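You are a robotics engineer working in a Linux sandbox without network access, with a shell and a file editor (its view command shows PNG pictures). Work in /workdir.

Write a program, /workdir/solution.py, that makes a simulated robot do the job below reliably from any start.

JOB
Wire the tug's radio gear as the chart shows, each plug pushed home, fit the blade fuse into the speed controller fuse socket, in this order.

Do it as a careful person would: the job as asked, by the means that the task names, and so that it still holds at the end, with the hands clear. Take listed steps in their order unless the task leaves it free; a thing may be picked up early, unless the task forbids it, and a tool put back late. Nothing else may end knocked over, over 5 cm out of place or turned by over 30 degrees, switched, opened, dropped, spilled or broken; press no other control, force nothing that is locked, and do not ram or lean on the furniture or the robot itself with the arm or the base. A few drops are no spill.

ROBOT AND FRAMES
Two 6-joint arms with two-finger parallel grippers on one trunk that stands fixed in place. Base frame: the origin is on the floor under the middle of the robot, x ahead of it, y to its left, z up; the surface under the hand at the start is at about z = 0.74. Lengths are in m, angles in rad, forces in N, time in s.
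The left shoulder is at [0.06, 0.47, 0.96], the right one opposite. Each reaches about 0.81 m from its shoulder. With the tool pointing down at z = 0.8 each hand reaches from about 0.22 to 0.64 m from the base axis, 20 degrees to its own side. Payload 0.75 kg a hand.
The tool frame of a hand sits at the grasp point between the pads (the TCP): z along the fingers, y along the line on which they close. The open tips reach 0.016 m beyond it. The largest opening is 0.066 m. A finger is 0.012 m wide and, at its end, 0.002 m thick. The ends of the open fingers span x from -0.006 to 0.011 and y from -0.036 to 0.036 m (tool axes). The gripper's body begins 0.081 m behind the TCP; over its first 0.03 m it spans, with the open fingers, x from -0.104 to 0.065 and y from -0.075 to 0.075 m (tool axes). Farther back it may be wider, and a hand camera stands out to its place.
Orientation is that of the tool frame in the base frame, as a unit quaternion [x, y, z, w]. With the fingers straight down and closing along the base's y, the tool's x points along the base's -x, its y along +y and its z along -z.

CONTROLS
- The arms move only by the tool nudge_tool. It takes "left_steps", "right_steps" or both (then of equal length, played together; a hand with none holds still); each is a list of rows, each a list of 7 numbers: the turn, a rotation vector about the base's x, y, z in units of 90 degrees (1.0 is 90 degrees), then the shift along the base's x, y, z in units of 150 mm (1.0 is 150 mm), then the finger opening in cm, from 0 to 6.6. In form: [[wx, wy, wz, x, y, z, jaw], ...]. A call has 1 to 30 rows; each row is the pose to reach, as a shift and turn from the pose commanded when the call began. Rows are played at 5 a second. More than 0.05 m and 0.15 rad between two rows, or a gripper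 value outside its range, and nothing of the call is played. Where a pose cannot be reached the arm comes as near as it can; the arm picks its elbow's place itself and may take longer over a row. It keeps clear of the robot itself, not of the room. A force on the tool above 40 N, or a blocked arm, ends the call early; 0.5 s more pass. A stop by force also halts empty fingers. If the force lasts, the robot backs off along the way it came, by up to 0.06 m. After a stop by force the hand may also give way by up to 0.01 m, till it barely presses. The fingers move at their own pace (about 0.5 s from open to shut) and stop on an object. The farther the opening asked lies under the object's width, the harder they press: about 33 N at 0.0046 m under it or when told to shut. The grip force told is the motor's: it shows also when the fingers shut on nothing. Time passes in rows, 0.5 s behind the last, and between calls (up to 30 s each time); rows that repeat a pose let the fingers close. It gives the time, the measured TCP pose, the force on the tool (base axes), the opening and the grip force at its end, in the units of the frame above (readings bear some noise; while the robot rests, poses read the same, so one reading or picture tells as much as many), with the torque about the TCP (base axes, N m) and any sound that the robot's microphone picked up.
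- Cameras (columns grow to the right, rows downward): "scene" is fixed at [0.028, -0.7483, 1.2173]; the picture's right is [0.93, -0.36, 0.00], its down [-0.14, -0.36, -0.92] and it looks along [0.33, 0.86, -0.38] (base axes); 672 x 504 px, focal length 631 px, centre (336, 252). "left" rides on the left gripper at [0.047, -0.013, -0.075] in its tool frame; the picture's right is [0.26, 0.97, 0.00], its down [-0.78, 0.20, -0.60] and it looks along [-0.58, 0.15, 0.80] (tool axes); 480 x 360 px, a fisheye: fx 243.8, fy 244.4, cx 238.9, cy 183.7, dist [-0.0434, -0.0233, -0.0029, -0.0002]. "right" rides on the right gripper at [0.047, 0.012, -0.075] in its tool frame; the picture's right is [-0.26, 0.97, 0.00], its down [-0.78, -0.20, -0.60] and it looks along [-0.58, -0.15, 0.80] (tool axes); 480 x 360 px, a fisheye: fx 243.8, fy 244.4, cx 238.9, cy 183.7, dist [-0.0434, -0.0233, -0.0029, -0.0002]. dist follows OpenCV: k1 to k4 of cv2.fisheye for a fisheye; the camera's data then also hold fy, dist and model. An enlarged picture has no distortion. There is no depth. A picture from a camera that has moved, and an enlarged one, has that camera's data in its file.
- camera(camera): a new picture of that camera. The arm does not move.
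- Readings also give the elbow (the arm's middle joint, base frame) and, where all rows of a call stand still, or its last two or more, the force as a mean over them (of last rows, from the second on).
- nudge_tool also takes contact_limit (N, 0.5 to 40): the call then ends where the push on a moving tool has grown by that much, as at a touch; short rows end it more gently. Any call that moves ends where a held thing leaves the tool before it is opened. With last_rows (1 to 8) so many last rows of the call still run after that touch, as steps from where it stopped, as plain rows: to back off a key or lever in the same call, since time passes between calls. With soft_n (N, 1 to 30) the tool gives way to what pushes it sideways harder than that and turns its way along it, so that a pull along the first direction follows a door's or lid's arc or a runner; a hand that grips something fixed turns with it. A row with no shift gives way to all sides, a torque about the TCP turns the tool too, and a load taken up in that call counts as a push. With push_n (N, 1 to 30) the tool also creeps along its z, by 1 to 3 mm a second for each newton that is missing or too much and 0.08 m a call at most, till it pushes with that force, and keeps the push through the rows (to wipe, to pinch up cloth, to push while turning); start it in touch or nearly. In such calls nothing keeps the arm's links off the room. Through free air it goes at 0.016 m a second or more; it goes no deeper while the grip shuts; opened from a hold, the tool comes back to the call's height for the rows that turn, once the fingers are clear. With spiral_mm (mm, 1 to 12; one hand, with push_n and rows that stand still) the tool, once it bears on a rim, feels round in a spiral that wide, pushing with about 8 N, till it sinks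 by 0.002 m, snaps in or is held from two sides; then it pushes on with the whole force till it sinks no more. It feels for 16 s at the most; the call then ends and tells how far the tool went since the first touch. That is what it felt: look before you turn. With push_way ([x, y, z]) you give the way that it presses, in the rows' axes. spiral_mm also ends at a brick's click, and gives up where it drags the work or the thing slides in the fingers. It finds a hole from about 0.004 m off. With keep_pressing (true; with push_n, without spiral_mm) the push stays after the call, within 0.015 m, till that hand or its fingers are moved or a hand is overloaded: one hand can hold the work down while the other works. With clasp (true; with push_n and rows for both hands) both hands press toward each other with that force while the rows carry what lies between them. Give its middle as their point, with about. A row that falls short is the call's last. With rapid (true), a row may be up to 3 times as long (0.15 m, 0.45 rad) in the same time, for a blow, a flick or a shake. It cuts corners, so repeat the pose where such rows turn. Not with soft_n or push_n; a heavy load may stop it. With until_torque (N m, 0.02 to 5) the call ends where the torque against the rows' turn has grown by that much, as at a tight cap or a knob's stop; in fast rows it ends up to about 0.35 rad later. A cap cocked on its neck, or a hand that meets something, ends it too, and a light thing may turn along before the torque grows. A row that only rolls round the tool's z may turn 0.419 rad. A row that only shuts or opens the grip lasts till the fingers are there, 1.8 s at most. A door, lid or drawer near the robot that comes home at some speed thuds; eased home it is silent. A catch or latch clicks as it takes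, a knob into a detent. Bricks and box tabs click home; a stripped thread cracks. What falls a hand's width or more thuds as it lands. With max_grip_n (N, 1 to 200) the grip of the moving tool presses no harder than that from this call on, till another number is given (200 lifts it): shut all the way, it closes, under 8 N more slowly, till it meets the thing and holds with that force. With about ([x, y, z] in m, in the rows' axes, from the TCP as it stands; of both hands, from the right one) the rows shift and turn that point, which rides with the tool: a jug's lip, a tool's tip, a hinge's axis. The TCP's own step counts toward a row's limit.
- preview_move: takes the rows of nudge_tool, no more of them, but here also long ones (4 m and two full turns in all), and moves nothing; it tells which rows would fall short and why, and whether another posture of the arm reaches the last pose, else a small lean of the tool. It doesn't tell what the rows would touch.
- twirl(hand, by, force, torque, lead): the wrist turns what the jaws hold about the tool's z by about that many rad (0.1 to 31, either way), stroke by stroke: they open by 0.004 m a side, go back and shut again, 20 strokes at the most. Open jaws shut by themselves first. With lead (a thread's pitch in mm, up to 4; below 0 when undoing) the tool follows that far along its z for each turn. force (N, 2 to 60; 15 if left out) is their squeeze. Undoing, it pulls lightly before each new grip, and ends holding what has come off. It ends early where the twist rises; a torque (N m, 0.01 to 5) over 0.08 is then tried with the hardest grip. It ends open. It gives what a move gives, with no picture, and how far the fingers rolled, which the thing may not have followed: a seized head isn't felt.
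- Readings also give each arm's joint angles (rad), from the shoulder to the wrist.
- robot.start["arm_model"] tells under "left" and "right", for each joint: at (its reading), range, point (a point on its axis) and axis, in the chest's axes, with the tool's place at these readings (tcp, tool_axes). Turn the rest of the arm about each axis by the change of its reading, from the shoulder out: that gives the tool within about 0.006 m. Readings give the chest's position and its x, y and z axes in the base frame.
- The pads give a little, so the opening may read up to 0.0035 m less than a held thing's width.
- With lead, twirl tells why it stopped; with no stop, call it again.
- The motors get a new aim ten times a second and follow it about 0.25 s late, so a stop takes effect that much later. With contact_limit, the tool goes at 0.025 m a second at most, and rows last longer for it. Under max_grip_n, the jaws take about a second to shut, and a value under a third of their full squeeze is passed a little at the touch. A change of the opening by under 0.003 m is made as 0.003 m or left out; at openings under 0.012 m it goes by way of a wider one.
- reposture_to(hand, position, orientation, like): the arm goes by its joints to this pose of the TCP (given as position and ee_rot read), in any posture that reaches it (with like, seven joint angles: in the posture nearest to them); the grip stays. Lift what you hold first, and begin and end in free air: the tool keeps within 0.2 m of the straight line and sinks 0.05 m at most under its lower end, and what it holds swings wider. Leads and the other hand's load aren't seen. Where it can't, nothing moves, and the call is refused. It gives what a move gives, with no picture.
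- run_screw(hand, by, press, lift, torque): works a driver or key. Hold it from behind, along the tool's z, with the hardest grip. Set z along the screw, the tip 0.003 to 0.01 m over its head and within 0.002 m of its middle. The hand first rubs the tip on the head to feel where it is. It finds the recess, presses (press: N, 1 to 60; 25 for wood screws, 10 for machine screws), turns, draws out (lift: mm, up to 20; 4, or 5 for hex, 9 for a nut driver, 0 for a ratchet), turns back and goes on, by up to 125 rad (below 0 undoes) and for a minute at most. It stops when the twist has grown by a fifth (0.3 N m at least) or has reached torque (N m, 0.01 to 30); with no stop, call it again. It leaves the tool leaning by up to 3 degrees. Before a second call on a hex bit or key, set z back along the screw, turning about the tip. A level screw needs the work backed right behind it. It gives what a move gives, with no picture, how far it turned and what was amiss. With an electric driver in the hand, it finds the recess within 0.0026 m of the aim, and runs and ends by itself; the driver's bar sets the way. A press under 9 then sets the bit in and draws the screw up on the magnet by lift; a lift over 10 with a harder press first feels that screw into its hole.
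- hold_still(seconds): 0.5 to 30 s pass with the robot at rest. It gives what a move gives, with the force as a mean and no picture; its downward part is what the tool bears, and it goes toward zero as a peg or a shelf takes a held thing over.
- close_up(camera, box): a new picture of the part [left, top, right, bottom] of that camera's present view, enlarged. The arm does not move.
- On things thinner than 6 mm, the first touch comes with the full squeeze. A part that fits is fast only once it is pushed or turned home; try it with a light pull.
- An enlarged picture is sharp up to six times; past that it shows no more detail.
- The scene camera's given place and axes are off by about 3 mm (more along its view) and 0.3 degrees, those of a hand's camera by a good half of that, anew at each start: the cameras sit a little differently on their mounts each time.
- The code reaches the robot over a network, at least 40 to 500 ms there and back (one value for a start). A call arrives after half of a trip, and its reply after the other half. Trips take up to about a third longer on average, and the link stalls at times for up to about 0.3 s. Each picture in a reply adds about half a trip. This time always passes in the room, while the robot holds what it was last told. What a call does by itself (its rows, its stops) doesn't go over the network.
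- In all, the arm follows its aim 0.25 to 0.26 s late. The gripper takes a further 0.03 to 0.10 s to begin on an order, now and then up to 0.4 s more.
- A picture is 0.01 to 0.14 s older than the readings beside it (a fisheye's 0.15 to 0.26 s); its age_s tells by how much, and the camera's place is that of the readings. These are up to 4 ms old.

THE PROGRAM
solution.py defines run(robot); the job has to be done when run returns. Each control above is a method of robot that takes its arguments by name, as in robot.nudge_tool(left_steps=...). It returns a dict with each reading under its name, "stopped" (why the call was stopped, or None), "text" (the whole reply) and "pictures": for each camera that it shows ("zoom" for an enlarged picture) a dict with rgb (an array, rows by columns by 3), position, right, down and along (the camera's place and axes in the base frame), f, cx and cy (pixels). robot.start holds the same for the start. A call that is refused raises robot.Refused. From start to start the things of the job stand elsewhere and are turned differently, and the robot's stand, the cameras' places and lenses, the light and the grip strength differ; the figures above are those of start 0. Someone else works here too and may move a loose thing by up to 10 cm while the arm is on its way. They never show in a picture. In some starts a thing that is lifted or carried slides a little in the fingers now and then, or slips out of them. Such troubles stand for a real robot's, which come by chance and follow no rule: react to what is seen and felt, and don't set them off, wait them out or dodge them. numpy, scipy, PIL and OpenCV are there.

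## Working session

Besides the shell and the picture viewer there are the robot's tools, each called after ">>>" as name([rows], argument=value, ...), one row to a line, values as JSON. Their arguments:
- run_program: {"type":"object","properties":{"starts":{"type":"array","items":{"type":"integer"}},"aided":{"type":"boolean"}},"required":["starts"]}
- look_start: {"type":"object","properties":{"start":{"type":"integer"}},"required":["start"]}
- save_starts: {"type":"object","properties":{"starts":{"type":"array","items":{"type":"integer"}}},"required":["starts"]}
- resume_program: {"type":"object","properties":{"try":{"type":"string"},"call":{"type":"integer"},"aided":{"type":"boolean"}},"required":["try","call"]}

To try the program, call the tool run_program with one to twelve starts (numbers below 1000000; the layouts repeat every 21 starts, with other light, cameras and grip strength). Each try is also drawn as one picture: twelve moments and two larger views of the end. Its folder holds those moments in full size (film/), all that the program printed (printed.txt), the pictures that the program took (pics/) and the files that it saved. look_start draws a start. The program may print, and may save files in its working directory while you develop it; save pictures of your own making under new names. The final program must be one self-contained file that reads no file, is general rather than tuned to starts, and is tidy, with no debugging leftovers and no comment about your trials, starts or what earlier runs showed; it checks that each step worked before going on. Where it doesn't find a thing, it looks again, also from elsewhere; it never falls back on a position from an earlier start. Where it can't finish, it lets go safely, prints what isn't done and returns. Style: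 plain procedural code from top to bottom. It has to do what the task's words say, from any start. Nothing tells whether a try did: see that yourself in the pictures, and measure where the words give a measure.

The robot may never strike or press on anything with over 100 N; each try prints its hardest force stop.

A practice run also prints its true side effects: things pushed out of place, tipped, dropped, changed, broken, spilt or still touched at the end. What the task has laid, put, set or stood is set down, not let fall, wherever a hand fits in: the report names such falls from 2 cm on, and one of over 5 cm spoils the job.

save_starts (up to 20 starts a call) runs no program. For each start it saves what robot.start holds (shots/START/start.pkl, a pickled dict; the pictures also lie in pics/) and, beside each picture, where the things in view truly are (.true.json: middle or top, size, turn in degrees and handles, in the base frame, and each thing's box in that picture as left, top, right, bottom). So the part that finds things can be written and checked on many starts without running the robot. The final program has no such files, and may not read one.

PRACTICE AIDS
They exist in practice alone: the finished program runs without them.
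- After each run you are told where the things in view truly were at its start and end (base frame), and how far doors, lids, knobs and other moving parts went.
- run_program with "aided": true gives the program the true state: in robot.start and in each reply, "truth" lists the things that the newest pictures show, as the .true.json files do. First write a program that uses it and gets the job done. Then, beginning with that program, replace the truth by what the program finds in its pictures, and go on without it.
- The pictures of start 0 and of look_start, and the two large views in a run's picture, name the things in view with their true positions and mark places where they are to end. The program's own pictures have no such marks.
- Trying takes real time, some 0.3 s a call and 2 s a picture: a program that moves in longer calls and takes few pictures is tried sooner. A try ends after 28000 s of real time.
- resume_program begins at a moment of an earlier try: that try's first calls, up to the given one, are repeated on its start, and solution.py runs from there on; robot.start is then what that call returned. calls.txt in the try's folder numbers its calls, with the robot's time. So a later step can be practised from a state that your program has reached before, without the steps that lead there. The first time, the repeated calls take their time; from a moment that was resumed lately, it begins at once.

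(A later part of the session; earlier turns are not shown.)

```bash
cd /workdir && ./ev 036_start125 170 | head -50; for s in 124 128 129 133; do echo "== $s"; grep -B6 -A3 'passed its limit' runs/036_start$s/notes.txt | grep -v "land " | cut -c1-150; done
```

```text
[19] MOVE right orange [-0.0465 -0.0958] [ 0.04 -0.36] -7.6 
[41] MOVE right blue [-0.0983 -0.1738] CH2 -2.3 
[102] MOVE left blue [-0.1239  0.0951] SIGNAL -8.6 
[163] MOVE left red [-0.1623 -0.1411] BATT -0.2793 
[166] grip 1.6 pitch 28 inset 2.0 open 0.027 width 0.015 lean 10.0
[220] MOVE left red [-0.1372  0.1649] battery OUT -11.1 
[273] MOVE left yellow [-0.1649  0.3356] motor IN 1.1 
[324] MOVE left yellow [-0.2607  0.0095] MOTOR 2.8 
[375] MOVE right cable [-0.1991  0.1166] [-0.185 -0.11 ] 4.5 
[392] MOVE right green [-0.1342 -0.118 ] CH1 1.8 
[442] MOVE right green [-0.2965 -0.2535] servo IN -5.4 
[445] grip 2.1 pitch 20 inset 2.0 open 0.025 width 0.013 lean 20.0
[509] MOVE right orange [ 0.0501 -0.362 ] [-0.21  -0.135] -12.4 
[529]   marks right 6
[530] MOVE left orange [-0.2082 -0.1292] fuse -15.3 
[595] RESULT orange fuse False
[598]    <598> stopped in row 6 (left hand): the force on the tool passed its limit at 40 N (the readings are from after the stop); the commanded pose is now the measured
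[598] LOST 0.0281
[598] LODGED
[608] inspect fuse 2.8 0.77
[608] MOVE left orange [0.04  0.036] fuse -11.6 0.0028
[636] SEATED 9 {'servo IN': 'green', 'CH2': 'blue', 'SIGNAL': 'blue', 'BATT': 'red', 'battery OUT': 'red', 'motor IN': 'yellow', 'MOTOR': 'yellow', 'CH1': 'green', 'fuse'
real 1309 s
== 124
[354]   push 10.2 0.0 [-4.9  0.6  2.6] [-31. -19.   5.]
[355]   push 11.5 0.0 [-4.6  0.6  2.4] [-12.  -0.   7.]
[356]   push 12.8 0.0 [-4.2  0.4  2.4] [-21.  -8.   7.]
[357]   push 14.0 0.0 [-4.1  0.5  2.4] [-28. -13.   5.]
[358]   push 15.2 0.0 [-3.1  0.6  1.9] [-35. -18.   6.]
[359]   push 15.2 0.0 [-2.9  0.6  1.9] [-31. -14.  -1.]
[360]    <360> stopped in row 2 (right hand): the force on the tool passed its limit at 40 N (the readings are from after the stop); the commanded pos
[360]   push 16.5 0.0 [-3.2  0.6  1.9] [1. 2. 3.]
[361] RESULT green CH1 False
[361]     truth-est [-0.7  0.3  0.5] at [-16. -57.  43.] tilt 88 est 89.1
== 128
[354]   push 14.5 0.0 [-4.9  0.8  0.2] [-15.   0.  -3.]
[355]   push 15.8 0.0 [-4.8  0.9  0.2] [-20.  -7.  -3.]
[356]   push 17.0 0.0 [-4.6  0.9 -0.1] [-22.  -8.  -5.]
[357]   push 17.0 -0.7 [-4.6  0.9  0. ] [-23.  -7.  -6.]
[358]   push 17.0 -1.4 [-4.3  1.2  0.1] [-20.  -5.   5.]
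[359]   push 17.0 -2.1 [-1.7  0.9 -0.4] [-23. -11.   2.]
[360]    <360> stopped in row 2 (right hand): the force on the tool passed its limit at 40 N (the readings are from after the stop); the commanded pos
[360]   push 16.5 -2.1 [ 0.6  0.5 -1. ] [-3. -3.  3.]
[362] RESULT green CH1 True
[362]     truth-est [-0.6  0.1  2.5] at [-12. -57.  42.] tilt 90 est 88.9
== 129
[461]   push 17.0 2.0 [-1.4  0.   0.3] [-11.   4.  -8.]
[462]   push 17.0 2.5 [-1.2  0.2  0.6] [-14.   4.  -8.]
[463]   push 17.0 3.0 [-1.1  0.2  0.8] [-15.   2.  -9.]
[464]   push 17.0 2.2 [-1.1  0.1  0.9] [-14.   2.  -9.]
[465]   push 17.0 1.5 [-1.   0.1  1. ] [-13.   3.  -8.]
[466]   push 17.0 0.8 [-0.9  0.2  0.9] [-21.  -4.   5.]
[467]    <467> stopped in row 2 (right hand): the force on the tool passed its limit at 40 N (the readings are from after the stop); the commanded pos
[467]   push 17.0 0.0 [2.9 0.  1. ] [7. 5. 0.]
[469] RESULT green CH1 True
[469]     truth-est [-2.9  1.   1. ] at [-12. -57.  42.] tilt 90 est 89.6
== 133
[147]   push 10.2 0.0 [-2.7 -0.3  0.1] [-24. -12.  -3.]
[148]   push 11.5 0.0 [-2.8 -0.4  0.4] [-28. -18.  -4.]
[149]   push 12.8 0.0 [-2.8 -0.2  0.4] [-26. -12.  -9.]
[150]   push 14.0 0.0 [-2.8 -0.2  0.5] [-25. -13. -10.]
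[151]   push 15.2 0.0 [-2.5 -0.1  0.7] [-10.   5.  -7.]
[152]   push 16.5 0.0 [-2.4 -0.2  0.8] [-26. -10.  -8.]
[153]    <153> stopped in row 2 (right hand): the force on the tool passed its limit at 40 N (the readings are from after the stop); the commanded pos
[153]   push 16.5 -0.7 [-1.4  0.1  0.4] [3. 3. 2.]
[154] RESULT blue SIGNAL False
[154]     truth-est [-2.5 -0.2  2.1] at [-16.  23.  43.] tilt 88 est 89.1
--
[188]   push 9.0 0.0 [-2.5 -1.  -0.4] [-26. -18.  -1.]
[189]   push 10.2 0.0 [-2.4 -1.1 -0.3] [-10.  -1.  -8.]
[190]   push 11.5 0.0 [-2.3 -1.1 -0.3] [-20. -10.  -1.]
[191]   push 12.8 0.0 [-2.1 -1.  -0.3] [-9.  4. -4.]
[192]   push 14.0 0.0 [-2.  -0.6 -0.2] [-31. -21.  -2.]
[193]   push 15.2 0.0 [ 0.3 -1.3  0.3] [-16.  -3.  -8.]
[194]    <194> stopped in row 2 (right hand): the force on the tool passed its limit at 40 N (the readings are from after the stop); the commanded pos
[194]   push 14.8 0.0 [ 1.9 -1.   0.3] [6. 7. 4.]
[196] RESULT blue SIGNAL True
[196]     truth-est [-1.9  0.1  1.5] at [-12.  23.  42.] tilt 89 est 88.7
```

```bash
cd /workdir && cat show.py && cat surv.py && sed -n 1,256p src/d_sight.py
```

```text
"""show.py RUN:n,n,n RUN:n ... pictures of calls"""
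from dev import *
ims=[]
for a in sys.argv[1:]:
    if ':' not in a: continue
    run,ns=a.split(':'); L=load(run); V={v['n']:v for v in views(L)}
    for n in ns.split(','):
        n=max(k for k in V if k<=int(n)); ims.append(label(bgr(V[n]),str(n)))
sheet(ims,4 if len(ims)>3 else len(ims),440)
"""surv.py RUN first last: the surveys of a run, seen from above (both hands side by side)"""
from hand import *
run=sys.argv[1]; first,last=int(sys.argv[2]),int(sys.argv[3]); size=int(sys.argv[4]) if len(sys.argv)>4 else 640
L=load(run); A=arms_of(run); ims=[]
def wide(n): return n<len(L) and L[n]['name']=='close_up' and L[n]['kw']['box'][2]-L[n]['kw']['box'][0]>150
g=np.stack(np.meshgrid(np.arange(0.08,-0.35,-MM),np.arange(0.42,-0.42,-MM),[0.003],indexing='ij'),-1)[:,:,0]
for n in range(first,min(last,len(L))):
    if wide(n) and wide(n+1) and L[n]['kw']['camera']=='left' and L[n+1]['kw']['camera']=='right':
        vs=[survey_at(A[h],L,n+k) for k,h in enumerate(HANDS)]; im=[];ok=[]
        for v in vs:
            sp=pixels(v,place(inverse(v['pose']),g)); im.append(sample(bgr(v),sp)); ok.append((sample(mask_view(v)['open'],sp)*in_picture(v,sp))>0.5)
        left=ok[0]&((g[...,1]>0)|~ok[1])
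        ims.append(label(np.where(left[...,None],im[0],im[1]),str(n)))
sheet(ims,3 if size<700 else 2,size)


# ---------------------------------------------------------------- looking

TABLE = 0.74
TABLE_GRID = np.stack(np.meshgrid(np.arange(-0.36, 0.12, MM), np.arange(-0.46, 0.46, MM), [0], indexing="ij"),
                      -1)[:, :, 0]


def photograph(arm, target, size):
    """An enlarged picture from a hand's camera, reaching about size around a point of the board frame."""
    aim = place(inverse(true_tool(arm) @ arm["mount"]), target)
    half = np.clip(arm["lens"]["f"] * np.arctan(size / np.linalg.norm(aim)), 28, 170)
    height, width = arm["lens"]["rgb"].shape[:2]
    middle = np.clip(pixels(arm["lens"], aim), half, [width - half, height - half])
    box = [int(edge) for edge in (*(middle - half), *(middle + half))]
    view = dict(arm["robot"].close_up(camera=arm["hand"], box=box)["pictures"]["zoom"])
    view["mount"], view["opening"] = arm["mount"], arm["opening"]
    view["pose"] = true_tool(arm) @ arm["mount"]
    view["image"] = cv2.GaussianBlur(view["rgb"] * arm["gains"], (0, 0), 0.8)
    view["open"] = np.ones(view["rgb"].shape[:2], np.float32)
    return view


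def calibrate_hand(arm):
    """Balance the camera's colours on the grey table, and find where the fingertips are before it."""
    view = photograph(arm, place(true_tool(arm), FINGERTIP), 0.055)
    colours = view["rgb"].reshape(-1, 3).astype(np.float32)
    top, bottom = colours.max(1), colours.min(1)
    grey = colours[(top > 90) & (top < 250) & (bottom > 0.7 * top)]
    balance = np.median(grey / grey.mean(1, keepdims=True), 0)
    arm["gains"] = 1 / balance
    tool = view["pose"] @ inverse(view["mount"])
    fingers, seen = fit_outline(view, lambda eye: finger_outline(view["opening"]), tool,
                                [1e-4] * 3 + [0.004] * 3, {k: (0.006, 9) for k in (3, 4, 5)})
    if seen > 0.6:
        arm["mount"] = shifted(arm["mount"], -place(inverse(tool), fingers[:3, 3]))
    return seen > 0.6


def sight_board(view, prior, doubt):
    """The camera's pose in the board frame as the marks on the gear tell it, and the number of marks that fit."""
    rough = search_board(view, prior, doubt)
    return (prior, 0) if rough is None else refine_board(view, prior, doubt, rough)


def calibrate_arm(arm, view, camera):
    """Make the arm's readings agree with the camera pose found for its picture."""
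    believed, tool = view["pose"] @ inverse(view["mount"]), camera @ inverse(view["mount"])
    arm["twist"] = arm["twist"] @ pose(believed[:3, :3].T @ tool[:3, :3])
    arm["frame"] = shifted(arm["frame"], tool[:3, 3] - believed[:3, 3])
    view["pose"] = camera


def find_gear(arm):
    """Find the red speed controller, and from it the board frame. Until then the arm works in the base frame."""
    grid = np.stack(np.meshgrid(np.arange(0.3, 0.75, 0.004), np.arange(-0.5, 0.5, 0.004), [TABLE + 0.055]), -1)[:, :, 0]
    view = photograph(arm, place(true_tool(arm), [-0.07, 0, 0.3]), 0.25)
    spots = pixels(view, place(inverse(view["pose"]), grid))
    red = (sample(feature(view, "red"), spots) > 0.5) & in_picture(view, spots)
    for blob in sorted(patches(opened(closed(red, 3), 7)), key=np.sum, reverse=True):
        origin = grid[blob].mean(0) - [0.012, 0.0675, 0.055]
        priors = [shifted(view["pose"], y * Y - origin) for y in (0, -0.03, 0.03)]
        camera, marks = max((sight_board(view, prior, (3 * DEG, 0.02)) for prior in priors), key=lambda fit: fit[1])
        note("gear", arm["hand"], marks)
        if marks >= 11:
            calibrate_arm(arm, view, camera)
            return True
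    return False


def disc(size):
    return cv2.getStructuringElement(cv2.MORPH_ELLIPSE, (size, size))


def grown(mask, size):
    return cv2.dilate(mask.astype(np.uint8), disc(size))


def opened(mask, size):
    return cv2.morphologyEx(mask.astype(np.uint8), cv2.MORPH_OPEN, disc(size))


def closed(mask, size):
    return cv2.morphologyEx(mask.astype(np.uint8), cv2.MORPH_CLOSE, disc(size))


def patches(mask):
    count, labels = cv2.connectedComponents(mask)
    return [labels == k for k in range(1, count)]


def obstacles(seated):
    return np.array([*BLOCKS, *(seated_block(kind, socket) for socket, kind in seated.items() if kind in LEADS)])


def mask_view(view, blocks=()):
    """Note where a picture is not covered by the fingers or by some blocks."""
    fingers = place(inverse(view["mount"]), finger_corners(view["opening"], [-0.001, 0.07]))
    boxes = [place(inverse(view["pose"]), box_corners(block + [[-0.002], [0.002]])) for block in blocks]
    hidden = np.zeros(view["rgb"].shape[:2], np.uint8)
    for corners in [*fingers, *boxes]:
        if corners[:, 2].max() > 0.02:
            spots = pixels(view, np.maximum(corners, [-1, -1, 0.01]))
            cv2.fillConvexPoly(hidden, cv2.convexHull(spots.astype(np.int32)), 1)
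    view["open"] = 1 - grown(hidden, 7).astype(np.float32)
    return view


def look_up(view, image, points):
    """What an image of a view shows at points of the board frame, and 0 where they are hidden."""
    spots = pixels(view, place(inverse(view["pose"]), points))
    flat = spots.reshape(-1, spots.shape[-2], 2)
    return sample(image * view["open"], flat).reshape(spots.shape[:-1]) * in_picture(view, spots)


def blackness(view):
    if "black" not in view:
        top = view["image"].max(2)
        table = np.percentile(top[view["open"] > 0.5], 60)
        view["black"] = ramp(top / np.float32(table), 0.5, 0.36).astype(np.float32)
    return view["black"]


def blobs(view, colour, height, width):
    """The points of the patches of a colour that are at least a width across, on a level above the table."""
    maps = {name: look_up(view, feature(view, name), TABLE_GRID + height * Z) > 0.5 for name in {colour, *LEADS}}
    own = maps.pop(colour)
    own = own | closed(own, 11) & grown(np.any(list(maps.values()), 0), 3)
    return [TABLE_GRID[patch] + height * Z for patch in patches(opened(closed(own, 3), int(width / MM) | 1))]


def lying(points):
    """A level frame in the middle of the points, with x along their length."""
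    along = np.linalg.eigh(np.cov(points[:, :2].T))[1][:, 1]
    return pose(turn(Z * np.arctan2(along[1], along[0])), points.mean(0))


def find_plugs(view, colour):
    """The plugs of a colour that lie on the table: (pose, share of the outline seen)."""
    def cable_side(plug):
        """From 0 to 2: how much of a black sleeve and of a cable shows behind a plug."""
        sleeve = place(plug, np.outer(np.linspace(-0.017, -0.022, 6), X))
        cable = place(plug, [[[x, y, 0] for y in np.linspace(-0.005, 0.005, 11)]
                             for x in np.linspace(-0.026, -0.033, 8)])
        return look_up(view, blackness(view), sleeve).mean() + look_up(view, feature(view, colour), cable).max(1).mean()

    found = []
    for points in blobs(view, colour, LEADS[colour]["radius"], 0.008):
        if 150 < len(points) < 1000:
            plug = max((lying(points) @ pose(turn(Z * way)) for way in (0, np.pi)), key=cable_side)
            plug, seen = fit_outline(view, lambda eye: plug_outline(colour, eye), plug,
                                     [1e-4, 0.06, 0.3, 0.01, 0.01, 0.003], {2: (0.3, 7), 3: (0.004, 5), 4: (0.002, 3)})
            if cable_side(plug) > 0.5 and seen > 0.85 - 0.2 * cable_side(plug):
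                found.append((plug, seen))
    return found


def blade_contrast(view, fuse):
    """How much the places of the fuse's blades stand out, in shades of grey, from what is around them."""
    across = np.array([-0.0135, -0.0105, -0.0055, -0.0025, 0.0025, 0.0055, 0.0105, 0.0135])
    sides = [[[x, y, 0] for x in FUSE[0] + np.linspace(0.004, 0.011, 8)] for y in across]
    ends = [[[FUSE[0] + BLADES + dx, side * y, 0] for y in np.linspace(0.005, 0.011, 8)]
            for side in (-1, 1) for dx in (-0.0015, 0.0015)]
    points = place(fuse, sides + ends)
    grey = np.log(look_up(view, view["image"].mean(2), points) + 10)
    plain = np.prod([1 - look_up(view, feature(view, name), points) for name in HUES], 0) * (grey > 3)
    return (np.minimum(abs(grey[::2] - grey[1::2]), 0.2) * plain[::2] * plain[1::2]).mean()


def find_fuses(view):
    found = []
    for points in blobs(view, "orange", FUSE[2], 0.01):
        if 350 < len(points) < 1100:
            middle, _, angle = cv2.minAreaRect((points[:, :2] / MM).astype(np.float32))
            priors = [pose(turn(Z * (angle + way) * DEG), [*np.multiply(middle, MM), FUSE[2]]) for way in (0, 90)]
            fits = [fit_outline(view, fuse_outline, prior, [0.06, 0.06, 0.3, 0.01, 0.01, 0.003], {2: (0.2, 5)})
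                    for prior in priors]
            fuse, seen = max(fits, key=lambda fit: fit[1])
            if seen > 0.5:
                ways = fuse, fuse @ pose(turn(Z * np.pi))
                found.append((max(ways, key=lambda way: blade_contrast(view, way)), seen))
    return found


def find_parts(view, kind):
    return find_fuses(view) if kind == "orange" else find_plugs(view, kind)


def colour_maps(view, kinds):
    return {kind: (look_up(view, feature(view, kind), TABLE_GRID + 0.003 * Z) > 0.5).astype(np.uint8) for kind in kinds}


def find_stretches(view, colour):
    """Level frames on those stretches of a lead's cable that are straight and away from its plugs."""
    own = colour_maps(view, [colour])[colour]
    points = TABLE_GRID[own > grown(opened(own, 9), 31)] + CABLE * Z
    runs = [points[np.linalg.norm(points - spot, axis=1) < 0.012] for spot in points[::20]]
    return [lying(run) for run in runs if len(run) > 40 and abs(place(inverse(lying(run)), run)[:, 1]).max() < 0.005]


def crossed(part):
    """Whether the cable of another lead shows across a part."""
    view, half = part["view"], half_sizes(part["kind"])
    back = place(part["pose"], np.outer(np.arange(-half[0] - 0.006, half[0], 0.5 * MM), X))
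    others = [colour for colour in LEADS if colour != part["kind"]] if part["kind"] in LEADS else ["blue", "green"]
    return max(look_up(view, feature(view, colour), back).sum() for colour in others) > 3


def meeting_places(view, kinds):
    """Where things of different colours touch or cross."""
    near = sum(grown(opened(own, 2), 11) for own in colour_maps(view, kinds).values())
    return [TABLE_GRID[patch].mean(0) for patch in patches(grown(near > 1, 15))]


def covered_leads(view, kinds):
    """The leads that are cut in two, in a close view, by something lying across them."""
    black = look_up(view, blackness(view), TABLE_GRID + 0.003 * Z) > 0.5
    maps, sleeves = colour_maps(view, kinds), {}
    to_plug = {kind: cv2.distanceTransform(1 - opened(own, 9), cv2.DIST_L2, 3) for kind, own in maps.items()}
    for kind, own in maps.items():
        sleeve = opened(black, 3) & (to_plug[kind] <= np.minimum(np.min(list(to_plug.values()), 0), 13))
        sleeves[kind] = sleeve | grown(sleeve, 5) & grown(own, 5)
    covered = set()
    for colour in set(kinds) & set(LEADS):
        others = sum(maps[kind] | sleeves[kind] for kind in kinds if kind != colour)
        pieces = cv2.connectedComponents(opened(maps[colour], 2) | sleeves[colour] & (others == 0))[1]
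        if len(set(pieces[grown(others, 7) > 0]) & set(pieces[maps[colour] > 0]) - {0}) > 1:
            covered.add(colour)
    return covered


def free_room(views):
    """For each point of the table's grid, how far it is from anything that is not seen to be bare table."""
    bare = np.zeros(TABLE_GRID.shape[:2], bool)
    for view in views:
        shade = np.log(view["image"].mean(2) + 10)
        edges = np.hypot(*np.gradient(shade)) > 0.035
        busy = edges | (blackness(view) > 0.5) | (np.max([feature(view, kind) for kind in HUES], 0) > 0.5)
        bare |= look_up(view, 1 - busy.astype(np.float32), TABLE_GRID) > 0.5
    return cv2.distanceTransform(closed(bare, 2), cv2.DIST_L2, 3) * MM


def take_stock(views, kinds):
    """The loose parts in the views, each with the view that shows it best."""
    def poorness(part):
        return np.linalg.norm((part["pose"] - part["view"]["pose"])[:3, 3]) - 0.3 * part["seen"]

    parts = []
    found = [{"kind": kind, "pose": part, "seen": seen, "view": view}
             for view in views for kind in kinds for part, seen in find_parts(view, kind)]
    for part in sorted(found, key=poorness):
        twins = [other for other in parts if other["kind"] == part["kind"]]
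        if all(np.linalg.norm((part["pose"] - other["pose"])[:2, 3]) > 0.02 for other in twins):
            parts.append(part)
    return parts
```

View /workdir/runs/036_start121/film.png

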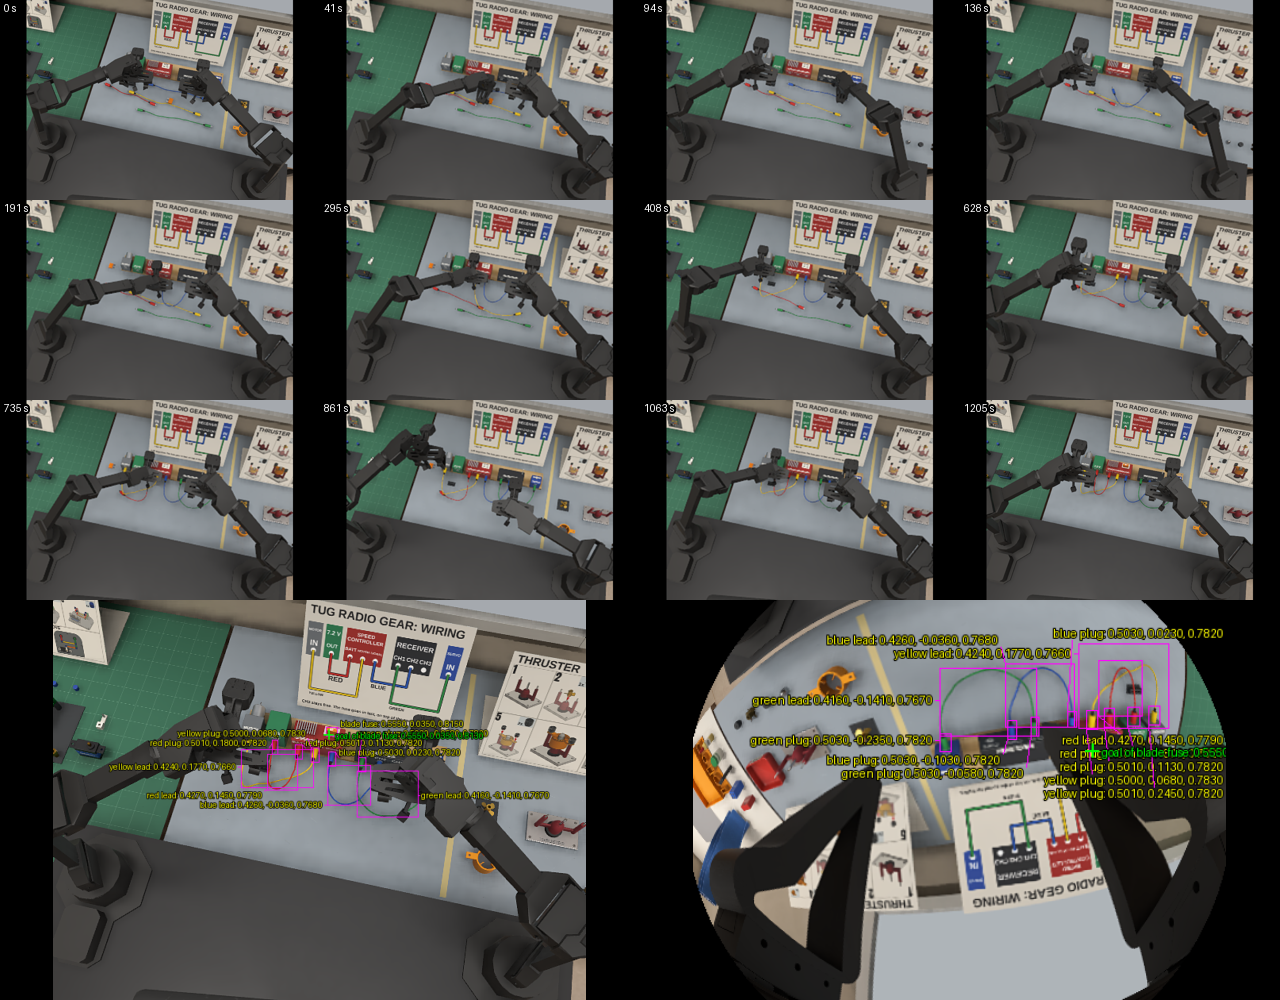

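```bash
cd /workdir && python3 - <<'EOF'
import glob,re
import numpy as np
vals=[]
for d in sorted(glob.glob('runs/03[0-9]_start*')):
    try: T=open(d+'/notes.txt').read().split('\n')
    except: continue
    fused=False
    for l in T:
        if 'RESULT orange fuse True' in l: fused=True
        elif fused and ' MOVE ' in l: print(d,l)
        elif fused and ' inspect ' in l:
            w=l.split(); vals.append((float(w[-2]),float(w[-1]),' '.join(w[2:-2]),d[5:]))
v=[x for x in vals if x[1]>0.35]
print(len(vals),len(v)); print(sorted(v,reverse=True)[:12]); print([x for x in vals if x[1]<=0.35])
EOF
```

```text
runs/030_start20 [843] MOVE left orange [0.04   0.0352] fuse -11.5 0.0015
380 379
[(1.5, 0.66, 'fuse', '030_start20'), (0.9, 0.78, 'MOTOR', '035_start113'), (0.8, 1.0, 'motor IN', '035_start118'), (0.7, 1.0, 'motor IN', '030_start19'), (0.7, 0.95, 'battery OUT', '035_start114'), (0.7, 0.86, 'MOTOR', '030_start19'), (0.6, 1.0, 'motor IN', '035_start114'), (0.6, 1.0, 'battery OUT', '036_start129'), (0.6, 0.92, 'CH2', '035_start110'), (0.6, 0.91, 'MOTOR', '030_start4'), (0.6, 0.86, 'MOTOR', '031_start37'), (0.6, 0.82, 'fuse', '030_start20')]
[(-1.5, 0.1, 'CH2', '035_start112')]
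```

```bash
cd /workdir && mkdir -p old/v8 && cp src/*.py old/v8/ && python3 final.py | head -1 && cp solution.py tmp/final_v8.py && python3 -m pyflakes solution.py 2>/dev/null; grep -n -i "note(\|probe(\|truth\|open(\|trial\|debug\|start [0-9]\|pickle\|print(" solution.py; md5sum solution.py
```

```text
1720 lines; unused: set() ; longest 120
1710:            print("The radio gear was not found.")
1712:        print("A call was refused:", refusal)
1719:    print("Not done: " + ", ".join(undone) if undone else "All eight plugs and the fuse are home.")
12cf4c18136c3aec73615f84aa483e6b  solution.py
```

>>> run_program(starts=[210,211,212,213,214,215,216,217,218,219,220])

```text
start 210: the program ran to its end; ended at 923 s after 608 calls; force stops 2, the hardest at 40 N; side effects: none; picture: runs/037_start210/film.png
truly, at the start (base frame, m): red lead middle [0.445, 0.166, 0.743]; red plug middle [0.407, 0.292, 0.747], turned 14.0 degrees; red plug middle [0.483, 0.04, 0.747], turned -3.0 degrees; yellow lead middle [0.265, 0.017, 0.743]; yellow plug middle [0.269, 0.199, 0.747], turned -8.0 degrees; yellow plug middle [0.261, -0.164, 0.747], turned -5.0 degrees; blue lead middle [0.448, -0.134, 0.743]; blue plug middle [0.421, 0.013, 0.746], turned -169.0 degrees; blue plug middle [0.474, -0.28, 0.746], turned 10.0 degrees; green lead middle [0.304, -0.076, 0.743]; green plug middle [0.282, 0.101, 0.746], turned 7.0 degrees; green plug middle [0.327, -0.254, 0.746], turned -172.0 degrees; blade fuse middle [0.345, 0.21, 0.744], turned 31.0 degrees; propeller nozzle middle [0.315, -0.41, 0.758], turned -90.0 degrees
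truly, at the end (base frame, m): red lead middle [0.429, 0.154, 0.772]; red plug middle [0.501, 0.18, 0.783], turned -73.0 degrees; red plug middle [0.501, 0.112, 0.782], turned -89.0 degrees; yellow lead middle [0.414, 0.16, 0.764]; yellow plug middle [0.501, 0.245, 0.782], turned 89.0 degrees; yellow plug middle [0.5, 0.068, 0.783], turned 125.0 degrees; blue lead middle [0.425, -0.038, 0.769]; blue plug middle [0.503, 0.023, 0.782], turned 90.0 degrees; blue plug middle [0.503, -0.103, 0.782], turned 90.0 degrees; green lead middle [0.416, -0.142, 0.769]; green plug middle [0.503, -0.058, 0.782], turned -79.0 degrees; green plug middle [0.503, -0.235, 0.782], turned -90.0 degrees; blade fuse middle [0.555, 0.035, 0.815], turned 90.0 degrees
All eight plugs and the fuse are home.

start 211: the program ran to its end; ended at 1148 s after 714 calls; force stops 1, the hardest at 40 N; side effects: none; picture: runs/037_start211/film.png
truly, at the start (base frame, m): red lead middle [0.418, 0.146, 0.743]; red plug middle [0.369, 0.267, 0.747], turned -160.0 degrees; red plug middle [0.472, 0.026, 0.747], turned 22.0 degrees; yellow lead middle [0.232, 0.087, 0.743]; yellow plug middle [0.214, 0.268, 0.747], turned -1.0 degrees; yellow plug middle [0.251, -0.094, 0.747], turned 2.0 degrees; blue lead middle [0.44, 0.073, 0.744]; blue plug middle [0.395, 0.216, 0.746], turned 26.0 degrees; blue plug middle [0.466, -0.073, 0.746], turned -172.0 degrees; green lead middle [0.428, 0.17, 0.745]; green plug middle [0.439, 0.348, 0.746], turned -3.0 degrees; green plug middle [0.415, -0.009, 0.746], turned 177.0 degrees; blade fuse middle [0.312, 0.34, 0.744], turned -58.0 degrees; propeller nozzle middle [0.315, -0.31, 0.758], turned -90.0 degrees
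truly, at the end (base frame, m): red lead middle [0.43, 0.258, 0.77]; red plug middle [0.5, 0.28, 0.782], turned -82.0 degrees; red plug middle [0.5, 0.213, 0.783], turned 95.0 degrees; yellow lead middle [0.414, 0.261, 0.761]; yellow plug middle [0.501, 0.345, 0.782], turned 92.0 degrees; yellow plug middle [0.501, 0.168, 0.782], turned 89.0 degrees; blue lead middle [0.426, 0.065, 0.769]; blue plug middle [0.503, 0.123, 0.782], turned -91.0 degrees; blue plug middle [0.503, -0.003, 0.782], turned -100.0 degrees; green lead middle [0.418, -0.037, 0.765]; green plug middle [0.503, 0.042, 0.782], turned 89.0 degrees; green plug middle [0.503, -0.135, 0.782], turned 89.0 degrees; blade fuse middle [0.555, 0.135, 0.814], turned 90.0 degrees; propeller nozzle middle [0.315, -0.31, 0.758], turned -90.0 degrees
All eight plugs and the fuse are home.

start 212: the program ran to its end; ended at 1028 s after 561 calls; force stops 0; side effects: none; picture: runs/037_start212/film.png
truly, at the start (base frame, m): red lead middle [0.395, 0.165, 0.743]; red plug middle [0.41, 0.295, 0.747], turned -9.0 degrees; red plug middle [0.406, 0.034, 0.747], turned -167.0 degrees; yellow lead middle [0.266, 0.167, 0.743]; yellow plug middle [0.295, 0.347, 0.747], turned -16.0 degrees; yellow plug middle [0.237, -0.012, 0.747], turned -13.0 degrees; blue lead middle [0.434, -0.042, 0.743]; blue plug middle [0.476, 0.101, 0.746], turned 164.0 degrees; blue plug middle [0.391, -0.185, 0.746], turned -17.0 degrees; green lead middle [0.348, -0.004, 0.743]; green plug middle [0.312, 0.17, 0.746], turned -158.0 degrees; green plug middle [0.342, -0.18, 0.746], turned -8.0 degrees; blade fuse middle [0.357, 0.309, 0.744], turned 138.0 degrees; propeller nozzle middle [0.315, -0.41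, 0.758], turned -90.0 degrees; wiring chart middle [0.734, 0.098, 0.873], turned -91.0 degrees; steering servo middle [0.395, 0.665, 0.772], turned -90.0 degrees
truly, at the end (base frame, m): red lead middle [0.429, 0.156, 0.772]; red plug middle [0.501, 0.18, 0.782], turned 86.0 degrees; red plug middle [0.501, 0.113, 0.782], turned -94.0 degrees; yellow lead middle [0.414, 0.161, 0.763]; yellow plug middle [0.501, 0.245, 0.782], turned -91.0 degrees; yellow plug middle [0.5, 0.068, 0.782], turned -98.0 degrees; blue lead middle [0.425, -0.036, 0.769]; blue plug middle [0.503, 0.023, 0.782], turned 90.0 degrees; blue plug middle [0.503, -0.103, 0.782], turned 90.0 degrees; green lead middle [0.415, -0.141, 0.768]; green plug middle [0.503, -0.058, 0.782], turned 67.0 degrees; green plug middle [0.503, -0.235, 0.782], turned 83.0 degrees; blade fuse middle [0.555, 0.035, 0.815], turned 90.0 degrees
All eight plugs and the fuse are home.

start 213: the program ran to its end; ended at 810 s after 551 calls; force stops 0; side effects: none; picture: runs/037_start213/film.png
truly, at the start (base frame, m): red lead middle [0.385, 0.035, 0.743]; red plug middle [0.384, 0.166, 0.747], turned -2.0 degrees; red plug middle [0.386, -0.097, 0.747], turned -19.0 degrees; yellow lead middle [0.329, -0.068, 0.743]; yellow plug middle [0.271, 0.102, 0.747], turned 14.0 degrees; yellow plug middle [0.385, -0.239, 0.747], turned -166.0 degrees; blue lead middle [0.448, -0.123, 0.743]; blue plug middle [0.426, 0.025, 0.746], turned -171.0 degrees; blue plug middle [0.468, -0.27, 0.746], turned 8.0 degrees; green lead middle [0.338, -0.114, 0.744]; green plug middle [0.34, 0.065, 0.746], turned 7.0 degrees; green plug middle [0.344, -0.293, 0.746], turned -175.0 degrees;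 blade fuse middle [0.481, 0.084, 0.744], turned 2.0 degrees; propeller nozzle middle [0.315, -0.41, 0.758], turned -90.0 degrees; new propeller middle [0.455, -0.4, 0.757], turned -90.0 degrees
truly, at the end (base frame, m): red lead middle [0.428, 0.148, 0.772]; red plug middle [0.501, 0.18, 0.782], turned -81.0 degrees; red plug middle [0.501, 0.112, 0.782], turned 93.0 degrees; yellow lead middle [0.413, 0.161, 0.765]; yellow plug middle [0.501, 0.245, 0.783], turned 88.0 degrees; yellow plug middle [0.501, 0.068, 0.782], turned 91.0 degrees; blue lead middle [0.425, -0.037, 0.769]; blue plug middle [0.503, 0.023, 0.782], turned 90.0 degrees; blue plug middle [0.503, -0.103, 0.782], turned 90.0 degrees; green lead middle [0.416, -0.14, 0.768]; green plug middle [0.503, -0.058, 0.782], turned -81.0 degrees; green plug middle [0.503, -0.235, 0.782], turned -92.0 degrees; blade fuse middle [0.555, 0.035, 0.815], turned 90.0 degrees
All eight plugs and the fuse are home.

start 214: the program ran to its end; ended at 864 s after 570 calls; force stops 0; side effects: none; picture: runs/037_start214/film.png
truly, at the start (base frame, m): red lead middle [0.364, 0.108, 0.743]; red plug middle [0.371, 0.24, 0.747], turned -6.0 degrees; red plug middle [0.357, -0.024, 0.747], turned -23.0 degrees; yellow lead middle [0.251, 0.1, 0.743]; yellow plug middle [0.267, 0.281, 0.747], turned -12.0 degrees; yellow plug middle [0.235, -0.081, 0.747], turned -9.0 degrees; blue lead middle [0.459, -0.061, 0.743]; blue plug middle [0.47, 0.088, 0.746], turned 176.0 degrees; blue plug middle [0.445, -0.209, 0.746], turned -5.0 degrees; green lead middle [0.413, 0.044, 0.743]; green plug middle [0.432, 0.222, 0.746], turned -7.0 degrees; green plug middle [0.395, -0.134, 0.746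], turned 175.0 degrees; blade fuse middle [0.473, -0.015, 0.744], turned 65.0 degrees; propeller nozzle middle [0.315, -0.41, 0.758], turned -90.0 degrees; new propeller middle [0.455, -0.4, 0.757], turned -90.0 degrees
truly, at the end (base frame, m): red lead middle [0.427, 0.149, 0.772]; red plug middle [0.501, 0.18, 0.782], turned 90.0 degrees; red plug middle [0.501, 0.113, 0.782], turned 92.0 degrees; yellow lead middle [0.414, 0.158, 0.762]; yellow plug middle [0.501, 0.245, 0.782], turned 95.0 degrees; yellow plug middle [0.5, 0.067, 0.782], turned 115.0 degrees; blue lead middle [0.426, -0.035, 0.767]; blue plug middle [0.503, 0.023, 0.782], turned 91.0 degrees; blue plug middle [0.503, -0.103, 0.782], turned 85.0 degrees; green lead middle [0.416, -0.14, 0.766]; green plug middle [0.503, -0.058, 0.782], turned 87.0 degrees; green plug middle [0.503, -0.235, 0.782], turned 90.0 degrees; blade fuse middle [0.555, 0.035, 0.815], turned 90.0 degrees
All eight plugs and the fuse are home.

start 215: the program ran to its end; ended at 805 s after 574 calls; force stops 0; side effects: none; picture: runs/037_start215/film.png
truly, at the start (base frame, m): red lead middle [0.418, -0.024, 0.744]; red plug middle [0.334, 0.078, 0.747], turned 48.0 degrees; red plug middle [0.476, -0.14, 0.747], turned -160.0 degrees; yellow lead middle [0.327, 0.189, 0.744]; yellow plug middle [0.367, 0.367, 0.747], turned 175.0 degrees; yellow plug middle [0.265, 0.019, 0.747], turned -21.0 degrees; blue lead middle [0.395, 0.047, 0.743]; blue plug middle [0.404, 0.196, 0.746], turned 177.0 degrees; blue plug middle [0.384, -0.102, 0.746], turned -4.0 degrees; green lead middle [0.298, 0.15, 0.743]; green plug middle [0.263, 0.325, 0.746], turned 11.0 degrees; green plug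 middle [0.333, -0.025, 0.746], turned -169.0 degrees; blade fuse middle [0.323, 0.246, 0.744], turned -97.0 degrees; propeller nozzle middle [0.315, -0.36, 0.758], turned -90.0 degrees
truly, at the end (base frame, m): red lead middle [0.427, 0.197, 0.773]; red plug middle [0.501, 0.229, 0.782], turned 91.0 degrees; red plug middle [0.501, 0.162, 0.782], turned 92.0 degrees; yellow lead middle [0.413, 0.209, 0.763]; yellow plug middle [0.501, 0.295, 0.782], turned 92.0 degrees; yellow plug middle [0.501, 0.117, 0.782], turned 95.0 degrees; blue lead middle [0.426, 0.015, 0.769]; blue plug middle [0.503, 0.073, 0.782], turned 91.0 degrees; blue plug middle [0.503, -0.053, 0.782], turned 90.0 degrees; green lead middle [0.416, -0.092, 0.767]; green plug middle [0.503, -0.008, 0.782], turned -95.0 degrees; green plug middle [0.503, -0.185, 0.782], turned -86.0 degrees; blade fuse middle [0.555, 0.085, 0.815], turned 90.0 degrees; propeller nozzle middle [0.315, -0.36, 0.758], turned -90.0 degrees
All eight plugs and the fuse are home.

start 216: the program ran to its end; ended at 1048 s after 569 calls; force stops 0; side effects: none; picture: runs/037_start216/film.png
truly, at the start (base frame, m): red lead middle [0.411, 0.16, 0.743]; red plug middle [0.434, 0.289, 0.747], turned -13.0 degrees; red plug middle [0.388, 0.03, 0.747], turned -30.0 degrees; yellow lead middle [0.307, 0.034, 0.743]; yellow plug middle [0.244, 0.204, 0.747], turned 12.0 degrees; yellow plug middle [0.369, -0.137, 0.747], turned 16.0 degrees; blue lead middle [0.423, -0.117, 0.743]; blue plug middle [0.473, 0.024, 0.746], turned 165.0 degrees; blue plug middle [0.37, -0.256, 0.746], turned -15.0 degrees; green lead middle [0.408, -0.125, 0.744]; green plug middle [0.339, 0.037, 0.746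], turned 17.0 degrees; green plug middle [0.459, -0.292, 0.746], turned -177.0 degrees; blade fuse middle [0.441, 0.093, 0.744], turned 50.0 degrees; propeller nozzle middle [0.315, -0.41, 0.758], turned -90.0 degrees; new propeller middle [0.455, -0.4, 0.757], turned -90.0 degrees; wiring chart middle [0.753, -0.065, 0.873], turned -87.0 degrees
truly, at the end (base frame, m): red lead middle [0.429, 0.156, 0.77]; red plug middle [0.501, 0.18, 0.782], turned 87.0 degrees; red plug middle [0.501, 0.113, 0.782], turned -89.0 degrees; yellow lead middle [0.415, 0.16, 0.76]; yellow plug middle [0.501, 0.245, 0.782], turned 75.0 degrees; yellow plug middle [0.501, 0.068, 0.782], turned -91.0 degrees; blue lead middle [0.426, -0.035, 0.769]; blue plug middle [0.503, 0.023, 0.782], turned 89.0 degrees; blue plug middle [0.503, -0.103, 0.782], turned -92.0 degrees; green lead middle [0.418, -0.141, 0.762]; green plug middle [0.503, -0.058, 0.782], turned 97.0 degrees; green plug middle [0.503, -0.235, 0.782], turned -90.0 degrees; blade fuse middle [0.555, 0.035, 0.815], turned 90.0 degrees
All eight plugs and the fuse are home.

start 217: the program ran to its end; ended at 971 s after 601 calls; force stops 1, the hardest at 40 N; side effects: none; picture: runs/037_start217/film.png
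truly, at the start (base frame, m): red lead middle [0.357, 0.02, 0.743]; red plug middle [0.377, 0.15, 0.748], turned -8.0 degrees; red plug middle [0.322, -0.106, 0.748], turned 161.0 degrees; yellow lead middle [0.344, -0.117, 0.743]; yellow plug middle [0.342, 0.065, 0.747], turned -179.0 degrees; yellow plug middle [0.344, -0.298, 0.747], turned 0.0 degrees; blue lead middle [0.446, -0.119, 0.743]; blue plug middle [0.434, 0.03, 0.746], turned -175.0 degrees; blue plug middle [0.456, -0.268, 0.746], turned 4.0 degrees; green lead middle [0.416, 0.017, 0.743]; green plug middle [0.436, 0.195, 0.746], turned -7.0 degrees; green plug middle [0.398, -0.161, 0.746], turned 174.0 degrees; blade fuse middle [0.49, 0.273, 0.744], turned -67.0 degrees; propeller nozzle middle [0.315, -0.46, 0.758], turned -90.0 degrees; new propeller middle [0.455, -0.45, 0.757], turned -90.0 degrees
truly, at the end (base frame, m): red lead middle [0.428, 0.1, 0.772]; red plug middle [0.501, 0.13, 0.782], turned -92.0 degrees; red plug middle [0.501, 0.063, 0.783], turned -125.0 degrees; yellow lead middle [0.413, 0.11, 0.763]; yellow plug middle [0.501, 0.195, 0.782], turned -81.0 degrees; yellow plug middle [0.5, 0.019, 0.783], turned -101.0 degrees; blue lead middle [0.429, -0.087, 0.762]; blue plug middle [0.503, -0.026, 0.782], turned 89.0 degrees; blue plug middle [0.503, -0.153, 0.782], turned 90.0 degrees; green lead middle [0.415, -0.2, 0.77]; green plug middle [0.503, -0.107, 0.782], turned 89.0 degrees; green plug middle [0.503, -0.285, 0.782], turned 89.0 degrees; blade fuse middle [0.555, -0.015, 0.815], turned 90.0 degrees
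All eight plugs and the fuse are home.

start 218: the program ran to its end; ended at 989 s after 625 calls; force stops 0; side effects: none; picture: runs/037_start218/film.png
truly, at the start (base frame, m): red lead middle [0.383, -0.09, 0.743]; red plug middle [0.363, 0.038, 0.747], turned -175.0 degrees; red plug middle [0.412, -0.217, 0.747], turned 7.0 degrees; yellow lead middle [0.23, -0.163, 0.743]; yellow plug middle [0.234, 0.018, 0.747], turned -8.0 degrees; yellow plug middle [0.226, -0.345, 0.747], turned -5.0 degrees; blue lead middle [0.438, -0.185, 0.743]; blue plug middle [0.434, -0.036, 0.746], turned -178.0 degrees; blue plug middle [0.44, -0.334, 0.746], turned 1.0 degrees; green lead middle [0.39, -0.026, 0.744]; green plug middle [0.403, 0.151, 0.746], turned -169.0 degrees; green plug middle [0.355, -0.202, 0.746], turned -7.0 degrees; blade fuse middle [0.263, 0.15, 0.744], turned 66.0 degrees; new propeller middle [0.455, -0.5, 0.757], turned -90.0 degrees; propeller nozzle middle [0.315, -0.51, 0.758], turned -90.0 degrees; wiring chart middle [0.731, -0.128, 0.873], turned -89.0 degrees
truly, at the end (base frame, m): red lead middle [0.428, 0.048, 0.769]; red plug middle [0.501, 0.08, 0.782], turned 88.0 degrees; red plug middle [0.501, 0.012, 0.782], turned 85.0 degrees; yellow lead middle [0.414, 0.059, 0.762]; yellow plug middle [0.501, 0.145, 0.782], turned 92.0 degrees; yellow plug middle [0.501, -0.032, 0.782], turned -114.0 degrees; blue lead middle [0.427, -0.135, 0.767]; blue plug middle [0.503, -0.077, 0.782], turned 89.0 degrees; blue plug middle [0.503, -0.203, 0.782], turned 91.0 degrees; green lead middle [0.418, -0.237, 0.765]; green plug middle [0.503, -0.158, 0.782], turned -90.0 degrees; green plug middle [0.503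, -0.335, 0.782], turned 90.0 degrees; blade fuse middle [0.555, -0.065, 0.814], turned 90.0 degrees
All eight plugs and the fuse are home.

start 219: the program ran to its end; ended at 894 s after 639 calls; force stops 1, the hardest at 40 N; side effects: none; picture: runs/037_start219/film.png
truly, at the start (base frame, m): red lead middle [0.356, -0.099, 0.743]; red plug middle [0.358, 0.031, 0.747], turned -6.0 degrees; red plug middle [0.379, -0.229, 0.747], turned -163.0 degrees; yellow lead middle [0.305, -0.186, 0.743]; yellow plug middle [0.247, -0.016, 0.747], turned -168.0 degrees; yellow plug middle [0.369, -0.355, 0.747], turned 19.0 degrees; blue lead middle [0.447, -0.13, 0.743]; blue plug middle [0.452, 0.019, 0.746], turned 178.0 degrees; blue plug middle [0.44, -0.278, 0.746], turned -3.0 degrees; green lead middle [0.297, -0.153, 0.744]; green plug middle [0.315, 0.025, 0.746], turned -3.0 degrees; green plug middle [0.293, -0.332, 0.746], turned -172.0 degrees; blade fuse middle [0.429, 0.158, 0.744], turned 13.0 degrees
truly, at the end (base frame, m): red lead middle [0.427, 0.048, 0.775]; red plug middle [0.501, 0.08, 0.782], turned 91.0 degrees; red plug middle [0.501, 0.013, 0.782], turned 91.0 degrees; yellow lead middle [0.413, 0.059, 0.763]; yellow plug middle [0.5, 0.144, 0.782], turned 92.0 degrees; yellow plug middle [0.501, -0.032, 0.782], turned 89.0 degrees; blue lead middle [0.426, -0.134, 0.767]; blue plug middle [0.503, -0.077, 0.782], turned 89.0 degrees; blue plug middle [0.503, -0.203, 0.782], turned 89.0 degrees; green lead middle [0.415, -0.243, 0.769]; green plug middle [0.503, -0.158, 0.782], turned 90.0 degrees; green plug middle [0.503, -0.335, 0.782], turned 90.0 degrees; blade fuse middle [0.555, -0.065, 0.815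], turned 90.0 degrees
All eight plugs and the fuse are home.

start 220: the program ran to its end; ended at 927 s after 559 calls; force stops 1, the hardest at 40 N; side effects: none; picture: runs/037_start220/film.png
truly, at the start (base frame, m): red lead middle [0.37, -0.055, 0.743]; red plug middle [0.377, 0.077, 0.747], turned -5.0 degrees; red plug middle [0.364, -0.186, 0.747], turned -22.0 degrees; yellow lead middle [0.241, 0.101, 0.743]; yellow plug middle [0.222, 0.282, 0.747], turned -1.0 degrees; yellow plug middle [0.261, -0.08, 0.747], turned 2.0 degrees; blue lead middle [0.422, -0.145, 0.743]; blue plug middle [0.432, 0.004, 0.746], turned 176.0 degrees; blue plug middle [0.41, -0.293, 0.746], turned -5.0 degrees; green lead middle [0.304, -0.074, 0.743]; green plug middle [0.308, 0.105, 0.746], turned -2.0 degrees; green plug middle [0.302, -0.253, 0.746], turned 180.0 degrees; blade fuse middle [0.35, 0.18, 0.744], turned 117.0 degrees; new propeller middle [0.455, -0.45, 0.757], turned -90.0 degrees; propeller nozzle middle [0.315, -0.46, 0.758], turned -90.0 degrees; wiring chart middle [0.743, 0.008, 0.873], turned -93.0 degrees
truly, at the end (base frame, m): red lead middle [0.428, 0.095, 0.775]; red plug middle [0.501, 0.13, 0.782], turned 91.0 degrees; red plug middle [0.501, 0.063, 0.782], turned 93.0 degrees; yellow lead middle [0.413, 0.108, 0.764]; yellow plug middle [0.5, 0.194, 0.783], turned 89.0 degrees; yellow plug middle [0.501, 0.018, 0.782], turned 94.0 degrees; blue lead middle [0.426, -0.085, 0.768]; blue plug middle [0.503, -0.027, 0.782], turned 87.0 degrees; blue plug middle [0.503, -0.153, 0.782], turned -86.0 degrees; green lead middle [0.416, -0.192, 0.766]; green plug middle [0.503, -0.108, 0.782], turned 87.0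 degrees; green plug middle [0.503, -0.285, 0.782], turned -91.0 degrees; blade fuse middle [0.555, -0.015, 0.815], turned 90.0 degrees
All eight plugs and the fuse are home.
```

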